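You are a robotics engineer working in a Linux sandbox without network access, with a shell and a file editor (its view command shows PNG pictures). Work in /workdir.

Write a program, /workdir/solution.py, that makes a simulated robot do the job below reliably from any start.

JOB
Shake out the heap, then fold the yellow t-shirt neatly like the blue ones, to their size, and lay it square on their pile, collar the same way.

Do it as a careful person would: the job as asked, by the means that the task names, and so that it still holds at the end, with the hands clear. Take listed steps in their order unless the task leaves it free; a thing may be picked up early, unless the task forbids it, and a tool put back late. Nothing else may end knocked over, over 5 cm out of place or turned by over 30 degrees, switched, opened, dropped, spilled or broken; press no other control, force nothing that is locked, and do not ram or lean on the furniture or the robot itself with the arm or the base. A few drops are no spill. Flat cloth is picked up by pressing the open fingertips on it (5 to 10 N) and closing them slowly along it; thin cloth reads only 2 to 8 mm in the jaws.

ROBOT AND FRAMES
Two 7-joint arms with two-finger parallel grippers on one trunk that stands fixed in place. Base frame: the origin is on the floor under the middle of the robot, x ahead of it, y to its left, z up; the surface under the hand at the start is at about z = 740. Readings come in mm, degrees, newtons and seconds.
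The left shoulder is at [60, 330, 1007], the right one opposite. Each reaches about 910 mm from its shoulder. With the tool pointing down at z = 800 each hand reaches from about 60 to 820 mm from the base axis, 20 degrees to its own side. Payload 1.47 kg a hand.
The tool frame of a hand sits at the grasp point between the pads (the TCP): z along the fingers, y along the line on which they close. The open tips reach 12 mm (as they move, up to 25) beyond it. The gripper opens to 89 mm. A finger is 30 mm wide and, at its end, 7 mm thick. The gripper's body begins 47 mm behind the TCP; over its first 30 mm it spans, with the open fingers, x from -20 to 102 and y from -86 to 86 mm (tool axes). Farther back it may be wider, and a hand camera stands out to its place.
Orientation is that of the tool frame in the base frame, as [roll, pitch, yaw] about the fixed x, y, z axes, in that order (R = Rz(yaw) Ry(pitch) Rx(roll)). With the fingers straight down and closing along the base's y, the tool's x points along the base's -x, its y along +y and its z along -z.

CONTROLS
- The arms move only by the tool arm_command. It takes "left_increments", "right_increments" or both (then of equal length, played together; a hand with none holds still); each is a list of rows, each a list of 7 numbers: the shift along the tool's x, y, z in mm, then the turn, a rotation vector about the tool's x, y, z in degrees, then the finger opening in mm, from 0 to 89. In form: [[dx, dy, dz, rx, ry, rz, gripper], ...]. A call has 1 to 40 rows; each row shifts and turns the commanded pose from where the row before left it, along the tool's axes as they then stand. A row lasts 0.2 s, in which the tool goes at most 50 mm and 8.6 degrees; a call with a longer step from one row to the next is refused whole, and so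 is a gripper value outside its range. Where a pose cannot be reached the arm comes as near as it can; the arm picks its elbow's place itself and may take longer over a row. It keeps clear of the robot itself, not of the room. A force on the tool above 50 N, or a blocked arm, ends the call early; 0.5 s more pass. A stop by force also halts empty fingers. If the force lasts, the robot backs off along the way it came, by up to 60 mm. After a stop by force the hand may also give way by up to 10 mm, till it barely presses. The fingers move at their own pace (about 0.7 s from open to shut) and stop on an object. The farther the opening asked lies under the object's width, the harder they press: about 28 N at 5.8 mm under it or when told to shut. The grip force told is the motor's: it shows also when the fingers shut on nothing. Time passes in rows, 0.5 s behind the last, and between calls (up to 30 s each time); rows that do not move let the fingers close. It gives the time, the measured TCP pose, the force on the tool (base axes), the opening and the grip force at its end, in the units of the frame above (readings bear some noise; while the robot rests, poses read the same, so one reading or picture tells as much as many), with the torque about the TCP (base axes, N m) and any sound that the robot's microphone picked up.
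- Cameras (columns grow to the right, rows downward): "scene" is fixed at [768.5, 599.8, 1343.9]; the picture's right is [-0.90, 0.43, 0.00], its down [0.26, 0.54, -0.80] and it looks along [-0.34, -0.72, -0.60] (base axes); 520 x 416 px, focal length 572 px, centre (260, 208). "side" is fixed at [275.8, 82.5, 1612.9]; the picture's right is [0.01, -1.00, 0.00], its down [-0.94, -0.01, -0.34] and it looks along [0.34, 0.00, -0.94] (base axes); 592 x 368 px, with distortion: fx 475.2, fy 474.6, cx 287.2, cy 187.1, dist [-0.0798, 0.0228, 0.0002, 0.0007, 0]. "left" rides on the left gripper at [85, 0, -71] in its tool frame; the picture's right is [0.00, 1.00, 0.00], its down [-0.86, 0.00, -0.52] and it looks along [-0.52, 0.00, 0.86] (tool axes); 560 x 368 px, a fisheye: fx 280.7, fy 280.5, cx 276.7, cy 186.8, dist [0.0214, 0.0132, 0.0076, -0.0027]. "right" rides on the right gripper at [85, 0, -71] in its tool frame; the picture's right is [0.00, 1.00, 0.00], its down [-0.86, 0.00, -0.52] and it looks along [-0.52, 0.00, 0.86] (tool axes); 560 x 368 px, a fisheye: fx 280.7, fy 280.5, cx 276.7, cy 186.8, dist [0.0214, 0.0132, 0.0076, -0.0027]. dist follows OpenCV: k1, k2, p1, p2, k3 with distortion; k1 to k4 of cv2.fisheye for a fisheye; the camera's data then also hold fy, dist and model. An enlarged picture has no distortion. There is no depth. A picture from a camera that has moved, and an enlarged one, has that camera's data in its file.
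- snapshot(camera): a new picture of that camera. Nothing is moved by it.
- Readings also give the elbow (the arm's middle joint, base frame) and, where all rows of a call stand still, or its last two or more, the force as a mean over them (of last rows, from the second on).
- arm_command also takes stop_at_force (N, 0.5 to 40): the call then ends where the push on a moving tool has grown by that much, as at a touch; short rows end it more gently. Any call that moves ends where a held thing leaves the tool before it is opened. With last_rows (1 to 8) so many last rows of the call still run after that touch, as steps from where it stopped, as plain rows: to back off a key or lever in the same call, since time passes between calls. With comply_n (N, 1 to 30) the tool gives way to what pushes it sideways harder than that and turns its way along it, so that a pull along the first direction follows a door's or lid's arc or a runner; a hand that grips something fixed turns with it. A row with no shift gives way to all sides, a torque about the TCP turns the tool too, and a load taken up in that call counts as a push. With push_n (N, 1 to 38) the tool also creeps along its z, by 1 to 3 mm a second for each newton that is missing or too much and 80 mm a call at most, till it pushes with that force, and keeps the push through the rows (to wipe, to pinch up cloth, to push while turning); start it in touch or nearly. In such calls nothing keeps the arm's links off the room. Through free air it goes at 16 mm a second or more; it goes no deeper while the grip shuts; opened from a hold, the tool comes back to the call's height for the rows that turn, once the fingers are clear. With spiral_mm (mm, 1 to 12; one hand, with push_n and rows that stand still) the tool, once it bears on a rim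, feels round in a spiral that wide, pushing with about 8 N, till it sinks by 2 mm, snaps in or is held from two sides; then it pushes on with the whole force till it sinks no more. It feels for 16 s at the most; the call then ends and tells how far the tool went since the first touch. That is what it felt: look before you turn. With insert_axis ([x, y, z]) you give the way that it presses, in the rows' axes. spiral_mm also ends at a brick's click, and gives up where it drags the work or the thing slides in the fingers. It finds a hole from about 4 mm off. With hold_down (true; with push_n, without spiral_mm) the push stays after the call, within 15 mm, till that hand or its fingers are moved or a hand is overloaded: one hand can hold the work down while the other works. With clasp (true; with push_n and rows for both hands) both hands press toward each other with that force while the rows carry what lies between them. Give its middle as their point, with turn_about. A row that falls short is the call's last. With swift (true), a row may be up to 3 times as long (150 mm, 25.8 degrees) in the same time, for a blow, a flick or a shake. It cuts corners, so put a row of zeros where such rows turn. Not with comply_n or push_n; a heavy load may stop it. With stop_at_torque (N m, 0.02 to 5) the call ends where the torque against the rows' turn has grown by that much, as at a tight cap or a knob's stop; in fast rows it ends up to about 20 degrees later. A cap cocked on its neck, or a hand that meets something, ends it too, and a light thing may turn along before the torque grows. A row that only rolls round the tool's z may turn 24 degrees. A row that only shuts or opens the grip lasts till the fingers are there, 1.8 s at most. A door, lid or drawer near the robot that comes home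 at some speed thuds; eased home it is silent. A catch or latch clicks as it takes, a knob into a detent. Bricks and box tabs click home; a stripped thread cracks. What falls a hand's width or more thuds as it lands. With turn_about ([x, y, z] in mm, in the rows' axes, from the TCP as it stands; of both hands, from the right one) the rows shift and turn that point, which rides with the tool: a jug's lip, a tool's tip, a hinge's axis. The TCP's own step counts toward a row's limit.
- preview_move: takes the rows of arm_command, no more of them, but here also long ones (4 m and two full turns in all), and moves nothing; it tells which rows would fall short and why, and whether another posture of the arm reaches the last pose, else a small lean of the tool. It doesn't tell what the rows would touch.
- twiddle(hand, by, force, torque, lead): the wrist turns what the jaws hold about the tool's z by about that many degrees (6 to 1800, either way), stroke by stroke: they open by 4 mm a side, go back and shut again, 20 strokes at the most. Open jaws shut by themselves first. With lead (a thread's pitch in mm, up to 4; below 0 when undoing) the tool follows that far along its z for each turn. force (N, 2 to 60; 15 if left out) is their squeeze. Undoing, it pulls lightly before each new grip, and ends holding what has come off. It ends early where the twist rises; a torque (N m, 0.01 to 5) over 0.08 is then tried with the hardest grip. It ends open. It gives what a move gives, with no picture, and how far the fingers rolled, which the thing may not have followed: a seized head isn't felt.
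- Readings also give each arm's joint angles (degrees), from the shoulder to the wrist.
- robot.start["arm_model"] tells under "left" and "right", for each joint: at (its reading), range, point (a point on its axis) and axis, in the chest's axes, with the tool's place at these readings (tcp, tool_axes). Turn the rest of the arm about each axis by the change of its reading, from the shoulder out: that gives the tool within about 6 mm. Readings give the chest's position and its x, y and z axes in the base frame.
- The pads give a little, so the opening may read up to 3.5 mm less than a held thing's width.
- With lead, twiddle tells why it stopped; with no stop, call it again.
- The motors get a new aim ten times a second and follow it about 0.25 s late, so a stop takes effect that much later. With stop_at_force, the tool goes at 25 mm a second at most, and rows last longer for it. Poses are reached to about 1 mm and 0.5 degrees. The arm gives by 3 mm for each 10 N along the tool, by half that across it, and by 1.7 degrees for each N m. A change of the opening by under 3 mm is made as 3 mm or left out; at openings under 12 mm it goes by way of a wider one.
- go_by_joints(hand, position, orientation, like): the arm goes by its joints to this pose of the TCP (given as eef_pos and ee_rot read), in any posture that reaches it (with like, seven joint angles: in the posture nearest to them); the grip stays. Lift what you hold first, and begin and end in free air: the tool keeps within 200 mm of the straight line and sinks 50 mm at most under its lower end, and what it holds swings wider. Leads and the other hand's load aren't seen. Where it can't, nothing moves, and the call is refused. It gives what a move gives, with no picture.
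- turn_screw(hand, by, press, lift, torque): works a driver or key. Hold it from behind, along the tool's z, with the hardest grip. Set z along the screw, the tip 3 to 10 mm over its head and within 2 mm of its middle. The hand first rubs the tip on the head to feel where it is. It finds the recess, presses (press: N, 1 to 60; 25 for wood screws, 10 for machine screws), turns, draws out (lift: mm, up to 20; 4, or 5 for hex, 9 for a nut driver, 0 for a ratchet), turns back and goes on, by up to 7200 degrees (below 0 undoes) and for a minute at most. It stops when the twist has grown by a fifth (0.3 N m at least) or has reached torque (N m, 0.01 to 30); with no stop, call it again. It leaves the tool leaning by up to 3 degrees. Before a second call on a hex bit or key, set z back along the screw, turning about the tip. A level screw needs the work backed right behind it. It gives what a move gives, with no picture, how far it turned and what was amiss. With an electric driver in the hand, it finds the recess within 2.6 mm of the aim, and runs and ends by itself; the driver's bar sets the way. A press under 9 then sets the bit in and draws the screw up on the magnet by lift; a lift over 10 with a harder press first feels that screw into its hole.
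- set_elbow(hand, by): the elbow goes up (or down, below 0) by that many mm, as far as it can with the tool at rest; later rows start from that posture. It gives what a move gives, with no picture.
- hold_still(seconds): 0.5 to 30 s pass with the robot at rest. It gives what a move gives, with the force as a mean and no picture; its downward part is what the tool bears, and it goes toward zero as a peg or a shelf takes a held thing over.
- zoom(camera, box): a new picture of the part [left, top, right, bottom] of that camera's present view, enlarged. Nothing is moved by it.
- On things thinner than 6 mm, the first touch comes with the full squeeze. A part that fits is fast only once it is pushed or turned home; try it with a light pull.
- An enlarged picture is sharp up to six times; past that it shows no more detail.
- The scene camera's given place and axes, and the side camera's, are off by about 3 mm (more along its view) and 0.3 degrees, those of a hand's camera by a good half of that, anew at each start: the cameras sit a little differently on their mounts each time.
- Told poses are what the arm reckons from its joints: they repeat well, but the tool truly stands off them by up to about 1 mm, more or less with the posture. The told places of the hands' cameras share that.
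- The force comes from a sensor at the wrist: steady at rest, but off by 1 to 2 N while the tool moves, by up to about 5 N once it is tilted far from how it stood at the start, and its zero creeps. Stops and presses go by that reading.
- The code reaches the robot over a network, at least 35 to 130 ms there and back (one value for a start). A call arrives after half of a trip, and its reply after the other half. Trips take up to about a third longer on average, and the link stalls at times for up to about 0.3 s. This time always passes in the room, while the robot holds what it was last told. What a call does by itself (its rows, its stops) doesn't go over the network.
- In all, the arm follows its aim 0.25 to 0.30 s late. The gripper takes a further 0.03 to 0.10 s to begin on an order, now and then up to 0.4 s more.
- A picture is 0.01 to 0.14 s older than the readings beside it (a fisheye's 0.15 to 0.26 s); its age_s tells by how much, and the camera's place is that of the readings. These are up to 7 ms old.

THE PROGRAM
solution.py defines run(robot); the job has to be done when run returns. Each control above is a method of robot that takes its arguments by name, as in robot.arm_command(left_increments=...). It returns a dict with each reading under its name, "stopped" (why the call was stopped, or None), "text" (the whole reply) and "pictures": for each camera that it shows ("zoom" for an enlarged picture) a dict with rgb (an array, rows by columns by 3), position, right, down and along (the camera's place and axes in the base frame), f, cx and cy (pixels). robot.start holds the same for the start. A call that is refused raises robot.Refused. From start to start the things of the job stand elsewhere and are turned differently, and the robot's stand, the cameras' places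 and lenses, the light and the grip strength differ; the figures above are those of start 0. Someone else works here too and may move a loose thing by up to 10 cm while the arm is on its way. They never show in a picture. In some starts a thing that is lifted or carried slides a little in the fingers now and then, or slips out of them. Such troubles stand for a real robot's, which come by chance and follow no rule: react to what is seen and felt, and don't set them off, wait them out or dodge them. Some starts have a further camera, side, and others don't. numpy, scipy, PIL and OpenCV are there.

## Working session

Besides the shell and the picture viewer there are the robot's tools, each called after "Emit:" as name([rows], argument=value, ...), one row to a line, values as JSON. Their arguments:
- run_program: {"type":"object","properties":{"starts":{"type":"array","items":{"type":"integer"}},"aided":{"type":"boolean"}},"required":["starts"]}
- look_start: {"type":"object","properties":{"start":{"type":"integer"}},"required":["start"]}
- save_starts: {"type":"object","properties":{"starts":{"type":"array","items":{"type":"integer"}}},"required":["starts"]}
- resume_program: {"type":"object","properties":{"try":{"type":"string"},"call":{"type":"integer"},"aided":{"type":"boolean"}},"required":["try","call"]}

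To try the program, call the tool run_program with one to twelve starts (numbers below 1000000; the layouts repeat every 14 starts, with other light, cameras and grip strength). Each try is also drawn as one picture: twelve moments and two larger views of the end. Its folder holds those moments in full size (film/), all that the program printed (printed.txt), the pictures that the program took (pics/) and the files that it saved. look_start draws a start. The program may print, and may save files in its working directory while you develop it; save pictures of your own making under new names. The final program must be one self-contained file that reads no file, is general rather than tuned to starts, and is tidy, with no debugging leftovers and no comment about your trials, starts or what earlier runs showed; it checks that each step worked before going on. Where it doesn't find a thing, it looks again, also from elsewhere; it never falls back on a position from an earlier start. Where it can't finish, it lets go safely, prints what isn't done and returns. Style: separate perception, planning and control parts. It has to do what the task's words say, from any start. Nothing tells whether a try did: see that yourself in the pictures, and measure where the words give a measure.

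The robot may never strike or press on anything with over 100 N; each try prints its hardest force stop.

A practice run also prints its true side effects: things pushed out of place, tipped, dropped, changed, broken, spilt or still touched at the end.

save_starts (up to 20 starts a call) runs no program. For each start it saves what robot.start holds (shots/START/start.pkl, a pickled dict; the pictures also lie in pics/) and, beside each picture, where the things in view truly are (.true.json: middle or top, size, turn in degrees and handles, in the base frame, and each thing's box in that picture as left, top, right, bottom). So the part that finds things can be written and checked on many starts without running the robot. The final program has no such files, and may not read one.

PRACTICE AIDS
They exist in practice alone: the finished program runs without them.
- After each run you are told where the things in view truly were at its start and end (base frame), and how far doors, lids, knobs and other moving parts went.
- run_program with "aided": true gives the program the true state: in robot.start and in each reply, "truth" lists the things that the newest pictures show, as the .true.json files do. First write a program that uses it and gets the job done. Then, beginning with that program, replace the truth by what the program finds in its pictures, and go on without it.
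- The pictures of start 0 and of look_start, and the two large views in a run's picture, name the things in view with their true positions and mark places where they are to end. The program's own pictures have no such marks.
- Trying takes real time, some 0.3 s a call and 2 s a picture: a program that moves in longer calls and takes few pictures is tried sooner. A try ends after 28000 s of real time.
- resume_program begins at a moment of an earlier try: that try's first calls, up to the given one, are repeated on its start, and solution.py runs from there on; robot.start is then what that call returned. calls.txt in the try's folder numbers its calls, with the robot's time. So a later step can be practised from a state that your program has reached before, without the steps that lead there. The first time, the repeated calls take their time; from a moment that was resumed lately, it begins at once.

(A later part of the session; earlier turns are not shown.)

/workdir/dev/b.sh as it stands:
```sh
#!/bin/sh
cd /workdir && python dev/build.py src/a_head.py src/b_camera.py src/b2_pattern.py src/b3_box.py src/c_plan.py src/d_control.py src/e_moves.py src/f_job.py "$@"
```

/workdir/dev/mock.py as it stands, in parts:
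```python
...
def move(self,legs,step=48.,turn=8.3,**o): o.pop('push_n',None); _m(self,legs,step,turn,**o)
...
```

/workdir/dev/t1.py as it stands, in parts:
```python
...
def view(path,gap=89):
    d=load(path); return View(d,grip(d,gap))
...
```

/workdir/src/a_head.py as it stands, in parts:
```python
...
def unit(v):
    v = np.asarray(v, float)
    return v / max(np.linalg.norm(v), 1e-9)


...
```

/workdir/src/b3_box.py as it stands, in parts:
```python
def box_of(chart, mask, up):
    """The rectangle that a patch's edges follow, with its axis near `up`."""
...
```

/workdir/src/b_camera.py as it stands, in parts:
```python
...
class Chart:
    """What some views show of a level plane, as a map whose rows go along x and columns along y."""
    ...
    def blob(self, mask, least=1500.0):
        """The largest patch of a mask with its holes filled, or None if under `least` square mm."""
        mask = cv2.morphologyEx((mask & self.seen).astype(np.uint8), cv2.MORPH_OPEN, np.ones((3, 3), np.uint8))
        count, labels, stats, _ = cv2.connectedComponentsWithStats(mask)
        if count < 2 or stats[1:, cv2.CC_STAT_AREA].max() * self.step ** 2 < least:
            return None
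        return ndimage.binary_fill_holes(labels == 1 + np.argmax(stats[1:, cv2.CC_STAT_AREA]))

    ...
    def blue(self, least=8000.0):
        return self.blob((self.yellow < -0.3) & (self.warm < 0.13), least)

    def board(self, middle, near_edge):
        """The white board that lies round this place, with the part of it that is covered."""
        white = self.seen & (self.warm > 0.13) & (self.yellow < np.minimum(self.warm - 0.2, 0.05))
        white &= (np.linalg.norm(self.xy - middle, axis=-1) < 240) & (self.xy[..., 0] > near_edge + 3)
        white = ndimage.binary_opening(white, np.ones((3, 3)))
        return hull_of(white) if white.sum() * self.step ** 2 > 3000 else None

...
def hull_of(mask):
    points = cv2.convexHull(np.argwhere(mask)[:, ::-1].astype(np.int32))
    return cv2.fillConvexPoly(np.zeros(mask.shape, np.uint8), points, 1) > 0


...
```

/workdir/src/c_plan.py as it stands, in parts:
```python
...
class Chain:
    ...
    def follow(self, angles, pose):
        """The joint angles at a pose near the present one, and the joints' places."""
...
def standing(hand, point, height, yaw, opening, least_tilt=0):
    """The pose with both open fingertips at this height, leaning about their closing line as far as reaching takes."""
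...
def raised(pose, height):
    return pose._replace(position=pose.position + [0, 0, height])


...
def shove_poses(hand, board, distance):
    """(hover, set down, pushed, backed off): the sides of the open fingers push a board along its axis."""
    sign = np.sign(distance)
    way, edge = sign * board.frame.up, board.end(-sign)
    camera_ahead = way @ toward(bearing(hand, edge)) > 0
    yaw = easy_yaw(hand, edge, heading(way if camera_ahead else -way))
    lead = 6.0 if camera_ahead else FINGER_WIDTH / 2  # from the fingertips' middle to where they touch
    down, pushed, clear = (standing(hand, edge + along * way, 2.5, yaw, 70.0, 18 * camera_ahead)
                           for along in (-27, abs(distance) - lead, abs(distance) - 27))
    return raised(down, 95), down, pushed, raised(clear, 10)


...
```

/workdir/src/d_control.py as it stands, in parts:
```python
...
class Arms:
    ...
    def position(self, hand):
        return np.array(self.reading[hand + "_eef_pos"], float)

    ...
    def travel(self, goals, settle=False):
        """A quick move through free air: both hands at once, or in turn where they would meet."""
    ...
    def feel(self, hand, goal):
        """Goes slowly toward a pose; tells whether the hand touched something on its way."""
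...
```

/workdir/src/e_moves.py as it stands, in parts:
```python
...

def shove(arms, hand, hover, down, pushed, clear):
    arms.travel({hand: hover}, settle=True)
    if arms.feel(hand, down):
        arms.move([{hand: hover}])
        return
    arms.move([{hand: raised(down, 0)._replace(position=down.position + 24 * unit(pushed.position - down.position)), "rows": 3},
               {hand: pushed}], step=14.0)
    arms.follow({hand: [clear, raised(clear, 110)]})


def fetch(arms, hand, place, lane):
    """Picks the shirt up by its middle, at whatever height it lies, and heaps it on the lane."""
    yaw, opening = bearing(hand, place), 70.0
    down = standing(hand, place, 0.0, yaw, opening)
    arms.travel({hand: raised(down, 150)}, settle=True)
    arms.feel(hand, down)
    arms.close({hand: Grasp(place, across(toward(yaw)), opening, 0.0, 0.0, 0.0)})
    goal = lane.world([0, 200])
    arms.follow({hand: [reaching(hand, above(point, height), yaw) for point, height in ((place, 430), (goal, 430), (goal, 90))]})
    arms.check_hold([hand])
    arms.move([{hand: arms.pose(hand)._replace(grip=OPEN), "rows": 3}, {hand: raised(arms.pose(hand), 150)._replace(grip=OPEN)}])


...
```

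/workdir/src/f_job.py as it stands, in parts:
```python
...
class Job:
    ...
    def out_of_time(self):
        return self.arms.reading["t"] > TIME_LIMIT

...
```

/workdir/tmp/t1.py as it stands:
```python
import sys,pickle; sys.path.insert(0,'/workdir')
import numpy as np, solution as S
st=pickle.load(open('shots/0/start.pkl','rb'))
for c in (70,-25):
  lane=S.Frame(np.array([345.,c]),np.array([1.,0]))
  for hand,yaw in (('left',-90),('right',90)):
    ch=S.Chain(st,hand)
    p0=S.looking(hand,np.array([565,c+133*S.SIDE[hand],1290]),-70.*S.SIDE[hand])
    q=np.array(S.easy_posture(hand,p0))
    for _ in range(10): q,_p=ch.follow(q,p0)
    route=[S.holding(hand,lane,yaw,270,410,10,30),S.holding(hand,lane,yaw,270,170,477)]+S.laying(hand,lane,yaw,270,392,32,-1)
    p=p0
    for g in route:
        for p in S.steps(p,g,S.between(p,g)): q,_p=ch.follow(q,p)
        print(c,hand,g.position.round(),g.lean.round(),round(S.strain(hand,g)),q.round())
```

View /workdir/tmp/m1.jpg

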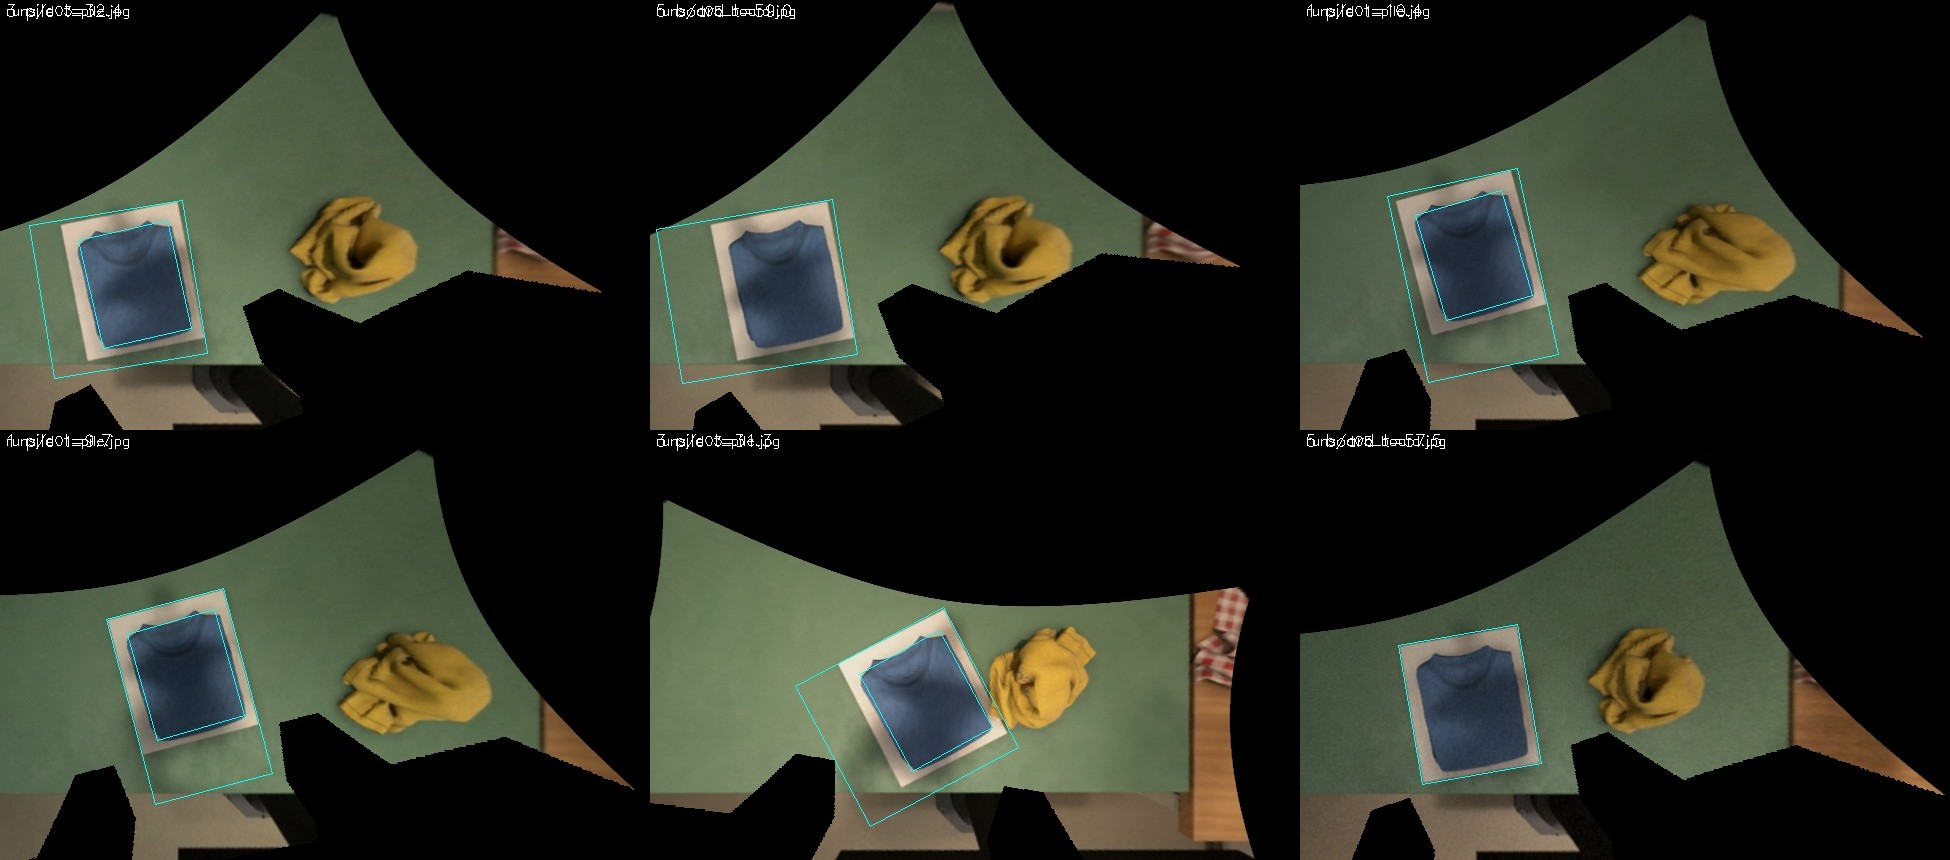

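```bash
cd /workdir; python - <<'E'
import re
p='src/b_camera.py'; s=open(p).read()
old=s[s.index("        white = self.seen & (self.warm > 0.13)"):s.index("        return hull_of(white)")]
new='''        near = (np.linalg.norm(self.xy - middle, axis=-1) < 240) & (self.xy[..., 0] > near_edge + 8)
        patch = self.blob(ndimage.binary_opening(near & ~self.green, np.ones((5, 5))))
        if patch is None:
            return None
        white = patch & (self.warm > 0.13) & (self.yellow < np.minimum(self.warm - 0.2, 0.05))
        white = ndimage.binary_opening(white, np.ones((3, 3)))
'''
s=s.replace(old,new); open(p,'w').write(s)
p='src/e_moves.py'; s=open(p).read()
old=s[s.index("def shove(arms"):s.index("def fetch(")]
new='''def shove(arms, hand, hover, down, pushed, clear):
    """Sets the fingers down beside a board and pushes it; gives up if they come down on something."""
    arms.travel({hand: hover}, settle=True)
    touched = arms.feel(hand, down)
    rise = arms.position(hand)[2] - down.position[2] + 1.5 if touched else 0.0
    if rise > 4.5:
        arms.move([{hand: hover}])
        return
    contact = down._replace(position=down.position + 24 * unit(pushed.position - down.position))
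    arms.follow({hand: [raised(contact, rise), raised(pushed, rise)]}, rows=[3], step=14.0)
    arms.follow({hand: [clear, raised(clear, 110)]})


'''
s=s.replace(old,new); open(p,'w').write(s)
p='src/c_plan.py'; s=open(p).read()
s=s.replace("standing(hand, edge + along * way, 2.5, yaw","standing(hand, edge + along * way, 3.0, yaw"); open(p,'w').write(s)
E
cat dev/t1.py | head -50; for s in 0 1 2 3 5 6 7 9 10 11 12 13; do grep -E "mv 2 s L .* g 70|mv (9|1[0-9]|[5-8])  L .* g 70" runs/020_start$s/log.txt | cut -c1-100; done
```

```text
import sys,json,glob; sys.path.insert(0,'/workdir/dev')
exec(''.join(open('/workdir/src/'+p).read() for p in ('a_head.py','b_camera.py','b2_pattern.py','b3_box.py')))
from PIL import Image
def load(path):
    d=json.load(open(path[:-4]+'.json')); d['rgb']=np.array(Image.open(path).convert('RGB')); return d
def grip(d,gap=89):
    A=np.array([d['right'],d['down'],d['along']],float).T @ np.array([[0,1,0],[-.855,0,-.519],[-.519,0,.855]])
    p=np.array(d['position'])-A@[85,0,-71]; half=gap/2
    boxes = [((-18, 18), (s * (half - 3), s * (half + 16)), (-40, 27 - half / 3.6)) for s in (1, -1)]
    boxes += [((-20, 20), (s * (half - 12), s * 95), (-70, -22)) for s in (1, -1)]
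    boxes += [((-25, 25), (-70, 70), (-75, -48))]
    return [p + np.array(np.meshgrid(*b)).reshape(3, -1).T @ A.T for b in boxes]
def view(path,gap=89):
    d=load(path); return View(d,grip(d,gap))
PILES=[(651,537,20),(610,383,15),(522,595,9),(589,570,12),(562,430,-26),(624,468,-22),(550,471,17),(570,446,16),(548,568,-5),(600,553,13),(649,329,28),(629,478,11),(581,487,11),(605,380,5)]
def truth(n):
    out={}
    for f in glob.glob(f'/workdir/shots/{n}/**/*.true.json',recursive=True):
        d=json.load(open(f)); d=d['things'] if isinstance(d,dict) else d
        for t in d: out[t['name']+str(round(t['centre'][2]))]=t
    return out
if __name__=='__main__':
  for n in range(12):
    L=sorted(glob.glob(f'/workdir/runs/014_start{n}/pics/*_left.png')); R=sorted(glob.glob(f'/workdir/runs/014_start{n}/pics/*_right.png'))
    c=Chart([view(L[1]),view(R[1])])
    v=view(L[2]); top=Chart([v],42); m=top.blue(); b=box_of(top,m,[1,0],0.5); nt=b.frame.local(notch_of(top,m))
    base=Chart([v],8); bm=base.board(); bb=box_of(base,bm,b.frame.up)
    T=truth(n); tb=[t for k,t in T.items() if 'board' in k]
    print(n,c.table_corner(),'blue',(b.frame.origin-PILES[n][:2]).round(),round(heading(b.frame.up)-PILES[n][2],1),round(b.width),round(b.length),'notch',nt.round(),'board',round(bb.width),round(bb.length),(bb.frame.origin-tb[0]['centre'][:2]).round() if tb else '',round(heading(bb.frame.up)-tb[0]['yaw']-90,1) if tb else '', 'col',[np.median(x[bm&~base.blue()]).round(2) for x in (base.warm,base.yellow)])
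  24.9    40s   mv 2 s L [806,598,765] y 19 l [23,8] g 70 F [0.1,0.4,0]  | [[562,192,741],[582,142,7
  28.1    46s   mv 13  L [660,546,760] y 19 l [0,0] g 70 F [0.3,-0.3,-0.1]  | [[562,192,741],[582,14
  67.9    98s   mv 2 s L [347,438,763] y 19 l [17,6] g 70 F [0,0.2,-0.2]  | [[562,192,741],[582,142,
  71.5   103s   mv 15  L [516,497,764] y 19 l [17,6] g 70 F [-2.7,-0.8,3.2]  | [[562,192,741],[582,1
  24.2    35s   mv 2 s L [776,426,762] y 13 l [6,1] g 70 F [-0.3,-0.2,0.1]  | [[479,40,741],[551,49,
  26.6    39s   mv 9  L [675,402,760] y 13 l [0,0] g 70 F [1,0,-0.3]  | [[479,40,741],[551,49,741],[
  65.8    89s   mv 2 s L [355,329,764] y 13 l [17,4] g 70 F [-0.1,-0.3,0.5]  | [[479,40,741],[551,49
  68.6    93s   mv 11  L [474,356,764] y 13 l [17,4] g 70 F [-2.9,-1.3,3.3]  | [[479,40,741],[551,49
  25.2    40s   mv 2 s L [694,625,760] y 8 l [0,0] g 70 F [0.1,0.1,0.1]  | [[562,192,741],[582,142,7
  26.9    43s   mv 5  L [652,619,760] y 8 l [0,0] g 70 F [1.6,0.9,0.4]  | [[562,192,741],[582,142,74
  71.1   105s   mv 2 s L [327,572,763] y 8 l [18,2] g 70 F [0.5,0.3,-0.4]  | [[562,192,741],[582,142
  72.9   107s   mv 6  L [386,581,764] y 8 l [18,2] g 70 F [-1.9,-0.1,3.4]  | [[562,192,741],[582,142
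  23.8    37s   mv 2 s L [755,605,763] y 11 l [12,2] g 70 F [0.2,0,0.7]  | [[562,192,741],[582,142,7
  26.4    42s   mv 10  L [649,584,760] y 11 l [0,0] g 70 F [0.9,0.7,-0.4]  | [[562,192,741],[582,142
  64.9   100s   mv 2 s L [290,574,762] y 9 l [18,3] g 70 F [0,0,0.4]  | [[562,192,741],[582,142,742]
  67.9   103s   mv 12  L [431,597,763] y 9 l [18,3] g 70 F [-1.1,-0.2,2.2]  | [[562,192,741],[582,14
  78.5   117s   mv 2 s L [418,537,763] y 8 l [18,3] g 70 F [-0.3,-0.3,0.3]  | [[562,192,741],[582,14
  25.8    35s   mv 2 s L [784,408,762] y -23 l [7,-3] g 70 F [0,0.2,0.1]  | [[479,40,741],[551,49,74
  28.1    38s   mv 9  L [697,445,761] y -23 l [0,0] g 70 F [1.1,-0.3,0.1]  | [[479,40,741],[551,49,7
  67.3    97s   mv 2 s L [393,576,764] y -23 l [17,-7] g 70 F [0.1,0.3,0.3]  | [[479,40,741],[551,49
  69.9   100s   mv 10  L [499,531,765] y -23 l [17,-7] g 70 F [-1.4,0.6,3.5]  | [[479,40,741],[551,4
  58.1    82s   mv 2 s L [738,494,761] y 14 l [0,0] g 70 F [0.1,-0.1,0.2]  | [[631,31,741],[559,22,7
  60.0    84s   mv 6  L [688,480,761] y 14 l [0,0] g 70 F [2,0.7,0.5]  | [[631,31,741],[559,22,741],
  23.9    37s   mv 2 s L [767,593,764] y 11 l [14,3] g 70 F [-0.2,0.1,-0.1]  | [[562,192,741],[582,1
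  26.5    41s   mv 10  L [652,569,761] y 11 l [0,0] g 70 F [1.4,0.7,-0.2]  | [[562,192,741],[582,142
  68.3    99s   mv 2 s L [290,558,764] y 10 l [18,3] g 70 F [-0.1,0.2,-0.6]  | [[562,192,741],[582,1
  71.5   103s   mv 13  L [438,584,764] y 10 l [17,3] g 70 F [-3.4,-0.2,4.8]  | [[562,192,741],[582,1
  82.8   116s   mv 2 s L [423,524,763] y 8 l [18,3] g 70 F [-0.3,0.1,-0.2]  | [[562,192,741],[582,14
  84.5   119s   mv 5  L [465,530,763] y 8 l [18,3] g 70 F [-2.2,-0.1,1.6]  | [[562,192,741],[582,142
  23.4    34s   mv 2 s L [801,415,763] y 27 l [11,6] g 70 F [0.3,-0.3,0.4]  | [[479,40,741],[551,49,
  26.6    45s   mv 13  L [656,341,760] y 27 l [0,0] g 70 F [1.2,0.8,0.8]  | [[479,40,741],[551,49,74
  63.3    88s   mv 2 s L [324,242,764] y 28 l [16,9] g 70 F [0.4,-0.1,0.4]  | [[479,40,741],[551,49,
  66.9    98s   mv 15  L [487,330,764] y 28 l [16,9] g 70 F [-2.5,-1.6,3.5]  | [[479,40,741],[551,49
  25.5    36s   mv 2 s L [795,509,765] y 9 l [14,2] g 70 F [-0.3,-0.2,0.3]  | [[562,192,741],[582,14
  28.3    41s   mv 11  L [669,489,761] y 9 l [0,0] g 70 F [1,-0.3,-0.2]  | [[562,192,741],[582,142,7
  65.3    87s   mv 2 s L [342,437,764] y 9 l [17,3] g 70 F [-0.3,-0.2,0.2]  | [[562,192,741],[582,14
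  68.5    91s   mv 13  L [490,461,765] y 10 l [18,3] g 70 F [-3.4,-1.2,6.6]  | [[562,192,741],[582,1
  23.9    36s   mv 2 s L [751,522,762] y 10 l [4,0] g 70 F [-0.2,0.1,0.4]  | [[562,192,741],[582,142
  26.1    39s   mv 8  L [662,506,761] y 10 l [0,0] g 70 F [0.8,0.4,-0.2]  | [[562,192,741],[582,142,
  64.1    89s   mv 2 s L [340,448,763] y 10 l [18,3] g 70 F [-0.1,-0.4,0.3] stopped in row 2 (left h
  75.3   102s   mv 2 s L [341,449,762] y 10 l [18,3] g 70 F [-1.9,-1.7,5] stopped in row 2 (left han
  86.2   114s   mv 2 s L [340,450,764] y 10 l [18,3] g 70 F [0.1,-0.6,0.3]  | [[562,192,741],[582,14
  88.7   117s   mv 9  L [446,468,764] y 10 l [18,3] g 70 F [-1.7,0,1.9]  | [[562,192,741],[582,142,7
  25.0    36s   mv 2 s L [778,395,762] y 4 l [6,0] g 70 F [-0.2,-0.2,0.1]  | [[479,40,741],[551,49,7
  27.4    40s   mv 9  L [683,389,761] y 4 l [0,0] g 70 F [1.2,-0.6,0]  | [[479,40,741],[551,49,741],
  66.8   102s   mv 2 s L [353,367,764] y 4 l [18,1] g 70 F [-0.8,-0.4,0.8]  | [[479,40,741],[551,49,
  69.5   106s   mv 10  L [465,374,764] y 4 l [18,1] g 70 F [-3.8,-0.5,4.9]  | [[479,40,741],[551,49,
```

```bash
cd /workdir; cat > dev/t3.py <<'E'
import sys; sys.argv=sys.argv[:1]
src=open('/workdir/dev/t1.py').read().split("if __name__")[0]; exec(src)
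for n in (0,1,2,3,5,6,7,9,10,11,12,13):
    out=[]
    for f in sorted(glob.glob(f'/workdir/runs/020_start{n}/pics/*_left.png'))[2:]:
        v=view(f); base=Chart([v],8); bl=base.blue()
        if bl is None: continue
        m=base.board(base.xy[bl].mean(0),322)
        if m is None: out.append('none'); continue
        b=box_of(base,m,[1,0]); out.append(f"{b.width:.0f}x{b.length:.0f}")
    print(n,out)
E
python dev/t3.py
```

```text
0 ['244x284', '244x285', '244x136', '365x289', '245x285', '244x284']
1 ['237x275', '236x275', '239x173', '358x276', '236x276', '237x276']
2 ['240x280', '240x280', '233x130', '340x278', '240x280', '240x280']
3 ['239x279', '240x279', '243x125', '346x280', '240x279', '240x280', '240x280']
5 ['239x279', '239x279', '235x136', '370x280', '239x279', '239x279']
6 ['240x279', '239x279', '362x282', '240x279']
7 ['239x278', '239x278', '347x283', '239x278', '239x279']
9 ['238x278', '239x278', '242x119', '357x279', '238x278', '239x278', '239x279']
10 ['242x281', '242x280', '240x202', '369x281', '243x280', '242x281']
11 ['242x281', '242x282', '244x172', '363x282', '242x281', '242x281']
12 ['240x280', '240x279', '242x172', '358x279', '240x279', '240x279', '240x279', '240x279']
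13 ['245x285', '245x285', '245x160', '366x292', '245x285', '245x285']
```

```bash
cd /workdir; sed -i 's/self.arms.reading\["t"\] > TIME_LIMIT/self.arms.reading["t"] > X.get("limit", TIME_LIMIT)/' src/f_job.py; cat > dev/v5.py <<'E'


def VARIANT(n):
    return dict(half=(136, 150)[n // 3 % 2], lift=(38, 62, 86)[n % 3], lenient=True, limit=400)
E
dev/b.sh dev/v5.py; tail -5 solution.py; timeout 500 python dev/mock.py "[0,10]" 1 2>&1 | tail -8
```

```text
        return v
    MODEL = {"arm_model": {"left": {"at": [112.67, -52.47, -84.51, 100.71, -52.23, 87.76, -145.37], "range": [[-175.0, 175.0], [-116.0, 118.0], [-175.0, 175.0], [-3.0, 181.0], [-175.0, 175.0], [-95.0, 178.0], [-175.0, 175.0]], "point": [[60.0, 330.0, 0.0], [60.0, 330.0, 0.0], [149.6, 544.4, 178.5], [196.6, 521.4, 182.5], [514.9, 377.0, 216.7], [514.9, 377.0, 216.7], [577.6, 334.1, 119.8]], "axis": [[0.0, 0.0, -1.0], [0.9227, -0.3854, 0.0], [-0.3056, -0.7317, -0.6092], [0.3221, 0.5227, -0.7894], [-0.8236, 0.5659, 0.0386], [0.5663, 0.8242, 0.0009], [-0.0009, -0.0005, 1.0]], "slides": [False, False, False, False, False, False, False], "tcp": [577.7, 334.1, -30.0], "tool_axes": [[-1.0, -0.0024, -0.0009], [-0.0024, 1.0, 0.0005], [0.0009, 0.0005, -1.0]]}, "right": {"at": [18.54, -0.33, 5.09, 116.4, 0.01, 63.84, -156.4], "range": [[-175.0, 175.0], [-116.0, 118.0], [-175.0, 175.0], [-3.0, 181.0], [-175.0, 175.0], [-95.0, 178.0], [-175.0, 175.0]], "point": [[60.0, -330.0, 0.0], [60.0, -330.0, 0.0], [58.4, -330.5, 293.0], [106.5, -309.5, 293.3], [419.6, -172.6, 212.4], [419.6, -172.6, 212.4], [489.3, -142.1, 115.5]], "axis": [[0.0, 0.0, 1.0], [-0.3179, 0.9481, 0.0], [-0.0055, -0.0018, 1.0], [-0.4008, 0.9162, -0.0005], [0.823, 0.3598, -0.4396], [-0.4008, 0.9162, -0.0004], [0.0015, 0.0002, -1.0]], "slides": [False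, False, False, False, False, False, False], "tcp": [489.6, -142.1, -34.3], "tool_axes": [[-1.0, -0.0005, -0.0015], [-0.0005, 1.0, 0.0002], [0.0015, 0.0002, -1.0]]}}, "chest position": [-0.0, 0.1, 1007.1], "chest axes": [[1.0, 0.0004, 0.0], [-0.0004, 1.0, 0.0], [0.0, 0.0, 1.0]]}
    @classmethod
    def model(c, start):
        return {} if "arm_model" in start else c.MODEL
reach 92.7 left 35 [336. 238. 858.] [ 42. -38. -26. 169. -33.  38. 119.]
reach 193.3 left 4 [350. 430. 764.] [-52.  -4.  18. 171. -54.  -7.  40.]
The yellow t-shirt lies folded on the pile.
t 209.4 cpu 22
== layout 10 class 1
reach 136.5 right 24 [470. -96. 779.] [  95.   34.  -66.  146.  134.   49. -173.]
The yellow t-shirt lies folded on the pile.
t 216.8 cpu 21
```

Emit:
run_program(starts=[14,15,17,18,19,20,21,22,23,24,26,27], aided=true)

```text
start 14: the program ran to its end; ended at 387 s after 199 calls; force stops 0; side effects: none; picture: runs/021_start14/film.png
truly, at the start (base frame, mm): yellow t-shirt middle [555.0, 148.0, 775.0], its own corners (two of the hem, then the upper outer ends) [[562.0, 192.0, 741.0], [582.0, 142.0, 742.0], [564.0, 32.0, 741.0], [497.0, 188.0, 741.0]], the middle of its top edge [554.0, 118.0, 796.0], 18% lying open; napkin middle [619.0, -275.0, 753.0], its own corners [[577.0, -243.0, 741.0], [625.0, -181.0, 743.0], [789.0, -253.0, 741.0], [544.0, -397.0, 741.0]], 41% lying open; folded blue t-shirt middle [652.0, 536.0, 779.0], turned -70.0 degrees
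truly, at the end (base frame, mm): yellow t-shirt middle [635.0, 539.0, 804.0], its own corners (two of the hem, then the upper outer ends) [[677.0, 631.0, 796.0], [744.0, 515.0, 795.0], [669.0, 592.0, 805.0], [671.0, 531.0, 802.0]], the middle of its top edge [742.0, 588.0, 791.0], 29% lying open
The yellow t-shirt lies folded on the pile.

start 15: the program ran to its end; ended at 315 s after 167 calls; force stops 0; side effects: none; picture: runs/021_start15/film.png
truly, at the start (base frame, mm): yellow t-shirt middle [558.0, 44.0, 772.0], its own corners (two of the hem, then the upper outer ends) [[479.0, 40.0, 741.0], [551.0, 49.0, 741.0], [607.0, -54.0, 741.0], [503.0, 121.0, 741.0]], the middle of its top edge [642.0, 22.0, 745.0], 20% lying open; napkin middle [620.0, -375.0, 753.0], its own corners [[577.0, -342.0, 741.0], [625.0, -281.0, 743.0], [789.0, -352.0, 741.0], [544.0, -497.0, 741.0]], 41% lying open; folded blue t-shirt middle [610.0, 383.0, 779.0], turned -75.0 degrees; folded blue t-shirt middle [620.0, 395.0, 758.0], turned -78.0 degrees; white laundry board middle [614.0, 388.0, 744.0], turned -76.0 degrees
truly, at the end (base frame, mm): yellow t-shirt middle [592.0, 385.0, 803.0], its own corners (two of the hem, then the upper outer ends) [[667.0, 454.0, 796.0], [684.0, 346.0, 793.0], [620.0, 437.0, 803.0], [638.0, 369.0, 801.0]], the middle of its top edge [701.0, 430.0, 791.0], 29% lying open
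setback: stopped in row 2 (left hand): the held thing left the tool; the commanded pose is now the measured one
The yellow t-shirt lies folded on the pile.

start 17: the program ran to its end; ended at 323 s after 168 calls; force stops 0; side effects: none; picture: runs/021_start17/film.png
truly, at the start (base frame, mm): yellow t-shirt middle [555.0, 148.0, 775.0], its own corners (two of the hem, then the upper outer ends) [[562.0, 192.0, 741.0], [582.0, 142.0, 742.0], [564.0, 32.0, 741.0], [497.0, 188.0, 741.0]], the middle of its top edge [554.0, 118.0, 796.0], 18% lying open; napkin middle [619.0, -275.0, 753.0], its own corners [[577.0, -243.0, 741.0], [625.0, -181.0, 743.0], [789.0, -253.0, 741.0], [544.0, -397.0, 741.0]], 41% lying open
truly, at the end (base frame, mm): yellow t-shirt middle [572.0, 569.0, 801.0], its own corners (two of the hem, then the upper outer ends) [[614.0, 704.0, 788.0], [668.0, 554.0, 798.0], [625.0, 624.0, 795.0], [606.0, 544.0, 804.0]], the middle of its top edge [686.0, 590.0, 795.0], 30% lying open; folded blue t-shirt middle [587.0, 571.0, 779.0], turned -78.0 degrees
The yellow t-shirt lies folded on the pile.

start 18: the program ran to its end; ended at 280 s after 160 calls; force stops 0; side effects: none; picture: runs/021_start18/film.png
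truly, at the start (base frame, mm): yellow t-shirt middle [552.0, 26.0, 772.0], its own corners (two of the hem, then the upper outer ends) [[631.0, 31.0, 741.0], [559.0, 22.0, 741.0], [503.0, 124.0, 741.0], [607.0, -51.0, 741.0]], the middle of its top edge [468.0, 48.0, 745.0], 20% lying open; folded blue t-shirt middle [562.0, 430.0, 779.0], turned -116.0 degrees; folded blue t-shirt middle [571.0, 434.0, 758.0], turned -118.0 degrees; white laundry board middle [569.0, 431.0, 744.0], turned -117.0 degrees; napkin middle [620.0, -375.0, 753.0], its own corners [[577.0, -342.0, 741.0], [625.0, -281.0, 743.0], [789.0, -352.0, 741.0], [544.0, -497.0, 741.0]], 41% lying open
truly, at the end (base frame, mm): yellow t-shirt middle [550.0, 433.0, 802.0], its own corners (two of the hem, then the upper outer ends) [[644.0, 413.0, 799.0], [599.0, 350.0, 797.0], [585.0, 423.0, 794.0], [591.0, 443.0, 809.0]], the middle of its top edge [650.0, 374.0, 791.0], 29% lying open; folded blue t-shirt middle [562.0, 430.0, 779.0], turned -116.0 degrees; folded blue t-shirt middle [571.0, 434.0, 758.0], turned -118.0 degrees
The yellow t-shirt lies folded on the pile.

start 19: the program ran to its end; ended at 377 s after 199 calls; force stops 0; side effects: none; picture: runs/021_start19/film.png
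truly, at the start (base frame, mm): yellow t-shirt middle [558.0, 44.0, 772.0], its own corners (two of the hem, then the upper outer ends) [[479.0, 40.0, 741.0], [551.0, 49.0, 741.0], [607.0, -54.0, 741.0], [503.0, 121.0, 741.0]], the middle of its top edge [642.0, 22.0, 745.0], 20% lying open; napkin middle [620.0, -375.0, 753.0], its own corners [[577.0, -342.0, 741.0], [625.0, -281.0, 743.0], [789.0, -352.0, 741.0], [544.0, -497.0, 741.0]], 41% lying open; folded blue t-shirt middle [624.0, 468.0, 779.0], turned -112.0 degrees
truly, at the end (base frame, mm): yellow t-shirt middle [612.0, 459.0, 801.0], its own corners (two of the hem, then the upper outer ends) [[719.0, 457.0, 799.0], [657.0, 357.0, 798.0], [653.0, 466.0, 806.0], [642.0, 410.0, 797.0]], the middle of its top edge [713.0, 423.0, 791.0], 30% lying open
The yellow t-shirt lies folded on the pile.

start 20: the program ran to its end; ended at 418 s after 223 calls; force stops 0; side effects: none; picture: runs/021_start20/film.png
truly, at the start (base frame, mm): yellow t-shirt middle [552.0, 26.0, 772.0], its own corners (two of the hem, then the upper outer ends) [[631.0, 31.0, 741.0], [559.0, 22.0, 741.0], [503.0, 124.0, 741.0], [607.0, -51.0, 741.0]], the middle of its top edge [468.0, 48.0, 745.0], 20% lying open; folded blue t-shirt middle [550.0, 471.0, 779.0], turned -73.0 degrees; napkin middle [620.0, -375.0, 753.0], its own corners [[577.0, -342.0, 741.0], [625.0, -281.0, 743.0], [789.0, -352.0, 741.0], [544.0, -497.0, 741.0]], 41% lying open; folded blue t-shirt middle [559.0, 483.0, 758.0], turned -76.0 degrees; white laundry board middle [554.0, 477.0, 744.0], turned -75.0 degrees
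truly, at the end (base frame, mm): yellow t-shirt middle [534.0, 469.0, 802.0], its own corners (two of the hem, then the upper outer ends) [[614.0, 521.0, 799.0], [620.0, 444.0, 798.0], [574.0, 502.0, 806.0], [586.0, 453.0, 795.0]], the middle of its top edge [639.0, 509.0, 791.0], 29% lying open; folded blue t-shirt middle [547.0, 471.0, 779.0], turned -73.0 degrees; folded blue t-shirt middle [556.0, 482.0, 758.0], turned -76.0 degrees; white laundry board middle [550.0, 477.0, 744.0], turned -75.0 degrees
setback: stopped in row 2 (left hand): the held thing left the tool; the commanded pose is now the measured one
The yellow t-shirt lies folded on the pile.

start 21: the program ran to its end; ended at 401 s after 210 calls; force stops 0; side effects: none; picture: runs/021_start21/film.png
truly, at the start (base frame, mm): yellow t-shirt middle [552.0, 26.0, 772.0], its own corners (two of the hem, then the upper outer ends) [[631.0, 31.0, 741.0], [559.0, 22.0, 741.0], [503.0, 124.0, 741.0], [607.0, -51.0, 741.0]], the middle of its top edge [468.0, 48.0, 745.0], 20% lying open; napkin middle [620.0, -375.0, 753.0], its own corners [[577.0, -342.0, 741.0], [625.0, -281.0, 743.0], [789.0, -352.0, 741.0], [544.0, -497.0, 741.0]], 41% lying open
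truly, at the end (base frame, mm): yellow t-shirt middle [553.0, 438.0, 801.0], its own corners (two of the hem, then the upper outer ends) [[636.0, 485.0, 797.0], [641.0, 409.0, 798.0], [609.0, 485.0, 801.0], [593.0, 418.0, 796.0]], the middle of its top edge [663.0, 456.0, 791.0], 29% lying open; folded blue t-shirt middle [570.0, 445.0, 779.0], turned -75.0 degrees; folded blue t-shirt middle [580.0, 458.0, 758.0], turned -78.0 degrees
setback: stopped in row 2 (left hand): the held thing left the tool; the commanded pose is now the measured one
The yellow t-shirt lies folded on the pile.

start 22: the program ran to its end; ended at 304 s after 153 calls; force stops 0; side effects: none; picture: runs/021_start22/film.png
truly, at the start (base frame, mm): yellow t-shirt middle [554.0, 148.0, 775.0], its own corners (two of the hem, then the upper outer ends) [[562.0, 192.0, 741.0], [582.0, 142.0, 742.0], [564.0, 33.0, 741.0], [497.0, 188.0, 741.0]], the middle of its top edge [554.0, 119.0, 796.0], 18% lying open; napkin middle [619.0, -275.0, 753.0], its own corners [[577.0, -242.0, 741.0], [625.0, -181.0, 743.0], [789.0, -252.0, 741.0], [544.0, -397.0, 741.0]], 41% lying open; folded blue t-shirt middle [548.0, 568.0, 779.0], turned -95.0 degrees; folded blue t-shirt middle [558.0, 566.0, 758.0], turned -98.0 degrees; white laundry board middle [553.0, 572.0, 744.0], turned -97.0 degrees
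truly, at the end (base frame, mm): yellow t-shirt middle [532.0, 568.0, 807.0], its own corners (two of the hem, then the upper outer ends) [[621.0, 598.0, 796.0], [603.0, 504.0, 805.0], [592.0, 603.0, 812.0], [560.0, 547.0, 817.0]], the middle of its top edge [643.0, 562.0, 799.0], 28% lying open; folded blue t-shirt middle [545.0, 569.0, 779.0], turned -95.0 degrees; folded blue t-shirt middle [555.0, 567.0, 758.0], turned -98.0 degrees; white laundry board middle [551.0, 573.0, 744.0], turned -97.0 degrees
The yellow t-shirt lies folded on the pile.

start 23: the program ran to its end; ended at 388 s after 201 calls; force stops 0; side effects: none; picture: runs/021_start23/film.png
truly, at the start (base frame, mm): yellow t-shirt middle [555.0, 148.0, 775.0], its own corners (two of the hem, then the upper outer ends) [[562.0, 192.0, 741.0], [582.0, 142.0, 742.0], [564.0, 32.0, 741.0], [497.0, 188.0, 741.0]], the middle of its top edge [554.0, 118.0, 796.0], 18% lying open; napkin middle [619.0, -275.0, 753.0], its own corners [[577.0, -243.0, 741.0], [625.0, -181.0, 743.0], [789.0, -253.0, 741.0], [544.0, -397.0, 741.0]], 41% lying open; folded blue t-shirt middle [600.0, 553.0, 779.0], turned -77.0 degrees; folded blue t-shirt middle [611.0, 565.0, 758.0], turned -80.0 degrees; white laundry board middle [605.0, 559.0, 744.0], turned -78.0 degrees
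truly, at the end (base frame, mm): yellow t-shirt middle [583.0, 543.0, 802.0], its own corners (two of the hem, then the upper outer ends) [[666.0, 582.0, 797.0], [679.0, 526.0, 793.0], [636.0, 590.0, 799.0], [623.0, 534.0, 801.0]], the middle of its top edge [698.0, 566.0, 797.0], 28% lying open; folded blue t-shirt middle [597.0, 555.0, 779.0], turned -77.0 degrees
The yellow t-shirt lies folded on the pile.

start 24: the program ran to its end; ended at 324 s after 177 calls; force stops 0; side effects: none; picture: runs/021_start24/film.png
truly, at the start (base frame, mm): yellow t-shirt middle [558.0, 44.0, 772.0], its own corners (two of the hem, then the upper outer ends) [[479.0, 40.0, 741.0], [551.0, 49.0, 741.0], [607.0, -54.0, 741.0], [503.0, 121.0, 741.0]], the middle of its top edge [642.0, 22.0, 745.0], 20% lying open; folded blue t-shirt middle [649.0, 329.0, 779.0], turned -62.0 degrees; folded blue t-shirt middle [655.0, 333.0, 758.0], turned -64.0 degrees; white laundry board middle [651.0, 335.0, 744.0], turned -63.0 degrees; napkin middle [620.0, -375.0, 753.0], its own corners [[577.0, -342.0, 741.0], [625.0, -281.0, 743.0], [789.0, -352.0, 741.0], [544.0, -497.0, 741.0]], 41% lying open
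truly, at the end (base frame, mm): yellow t-shirt middle [647.0, 341.0, 802.0], its own corners (two of the hem, then the upper outer ends) [[697.0, 438.0, 798.0], [734.0, 350.0, 795.0], [673.0, 400.0, 801.0], [705.0, 333.0, 801.0]], the middle of its top edge [742.0, 390.0, 791.0], 28% lying open
setback: stopped in row 2 (left hand): the held thing left the tool; the commanded pose is now the measured one
The yellow t-shirt lies folded on the pile.

start 26: the program ran to its end; ended at 284 s after 153 calls; force stops 0; side effects: none; picture: runs/021_start26/film.png
truly, at the start (base frame, mm): yellow t-shirt middle [554.0, 148.0, 775.0], its own corners (two of the hem, then the upper outer ends) [[562.0, 192.0, 741.0], [582.0, 142.0, 742.0], [564.0, 33.0, 741.0], [497.0, 188.0, 741.0]], the middle of its top edge [554.0, 119.0, 796.0], 18% lying open; napkin middle [619.0, -275.0, 753.0], its own corners [[577.0, -242.0, 741.0], [625.0, -181.0, 743.0], [789.0, -252.0, 741.0], [544.0, -397.0, 741.0]], 41% lying open; folded blue t-shirt middle [581.0, 487.0, 779.0], turned -79.0 degrees; folded blue t-shirt middle [592.0, 499.0, 758.0], turned -82.0 degrees; white laundry board middle [586.0, 493.0, 744.0], turned -81.0 degrees
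truly, at the end (base frame, mm): yellow t-shirt middle [568.0, 478.0, 802.0], its own corners (two of the hem, then the upper outer ends) [[631.0, 583.0, 800.0], [651.0, 446.0, 797.0], [623.0, 521.0, 795.0], [623.0, 454.0, 804.0]], the middle of its top edge [685.0, 478.0, 797.0], 31% lying open; folded blue t-shirt middle [577.0, 487.0, 779.0], turned -80.0 degrees; folded blue t-shirt middle [589.0, 498.0, 758.0], turned -83.0 degrees
The yellow t-shirt lies folded on the pile.

start 27: the program ran to its end; ended at 324 s after 167 calls; force stops 0; side effects: none; picture: runs/021_start27/film.png
truly, at the start (base frame, mm): yellow t-shirt middle [558.0, 44.0, 772.0], its own corners (two of the hem, then the upper outer ends) [[479.0, 40.0, 741.0], [551.0, 49.0, 741.0], [607.0, -54.0, 741.0], [503.0, 121.0, 741.0]], the middle of its top edge [642.0, 22.0, 745.0], 20% lying open; napkin middle [620.0, -375.0, 753.0], its own corners [[577.0, -342.0, 741.0], [625.0, -281.0, 743.0], [789.0, -352.0, 741.0], [544.0, -497.0, 741.0]], 41% lying open; folded blue t-shirt middle [605.0, 380.0, 779.0], turned -85.0 degrees; folded blue t-shirt middle [617.0, 388.0, 758.0], turned -87.0 degrees; white laundry board middle [609.0, 385.0, 744.0], turned -86.0 degrees
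truly, at the end (base frame, mm): yellow t-shirt middle [603.0, 380.0, 802.0], its own corners (two of the hem, then the upper outer ends) [[690.0, 431.0, 798.0], [706.0, 312.0, 806.0], [651.0, 394.0, 802.0], [662.0, 379.0, 794.0]], the middle of its top edge [708.0, 390.0, 793.0], 30% lying open
The yellow t-shirt lies folded on the pile.
```

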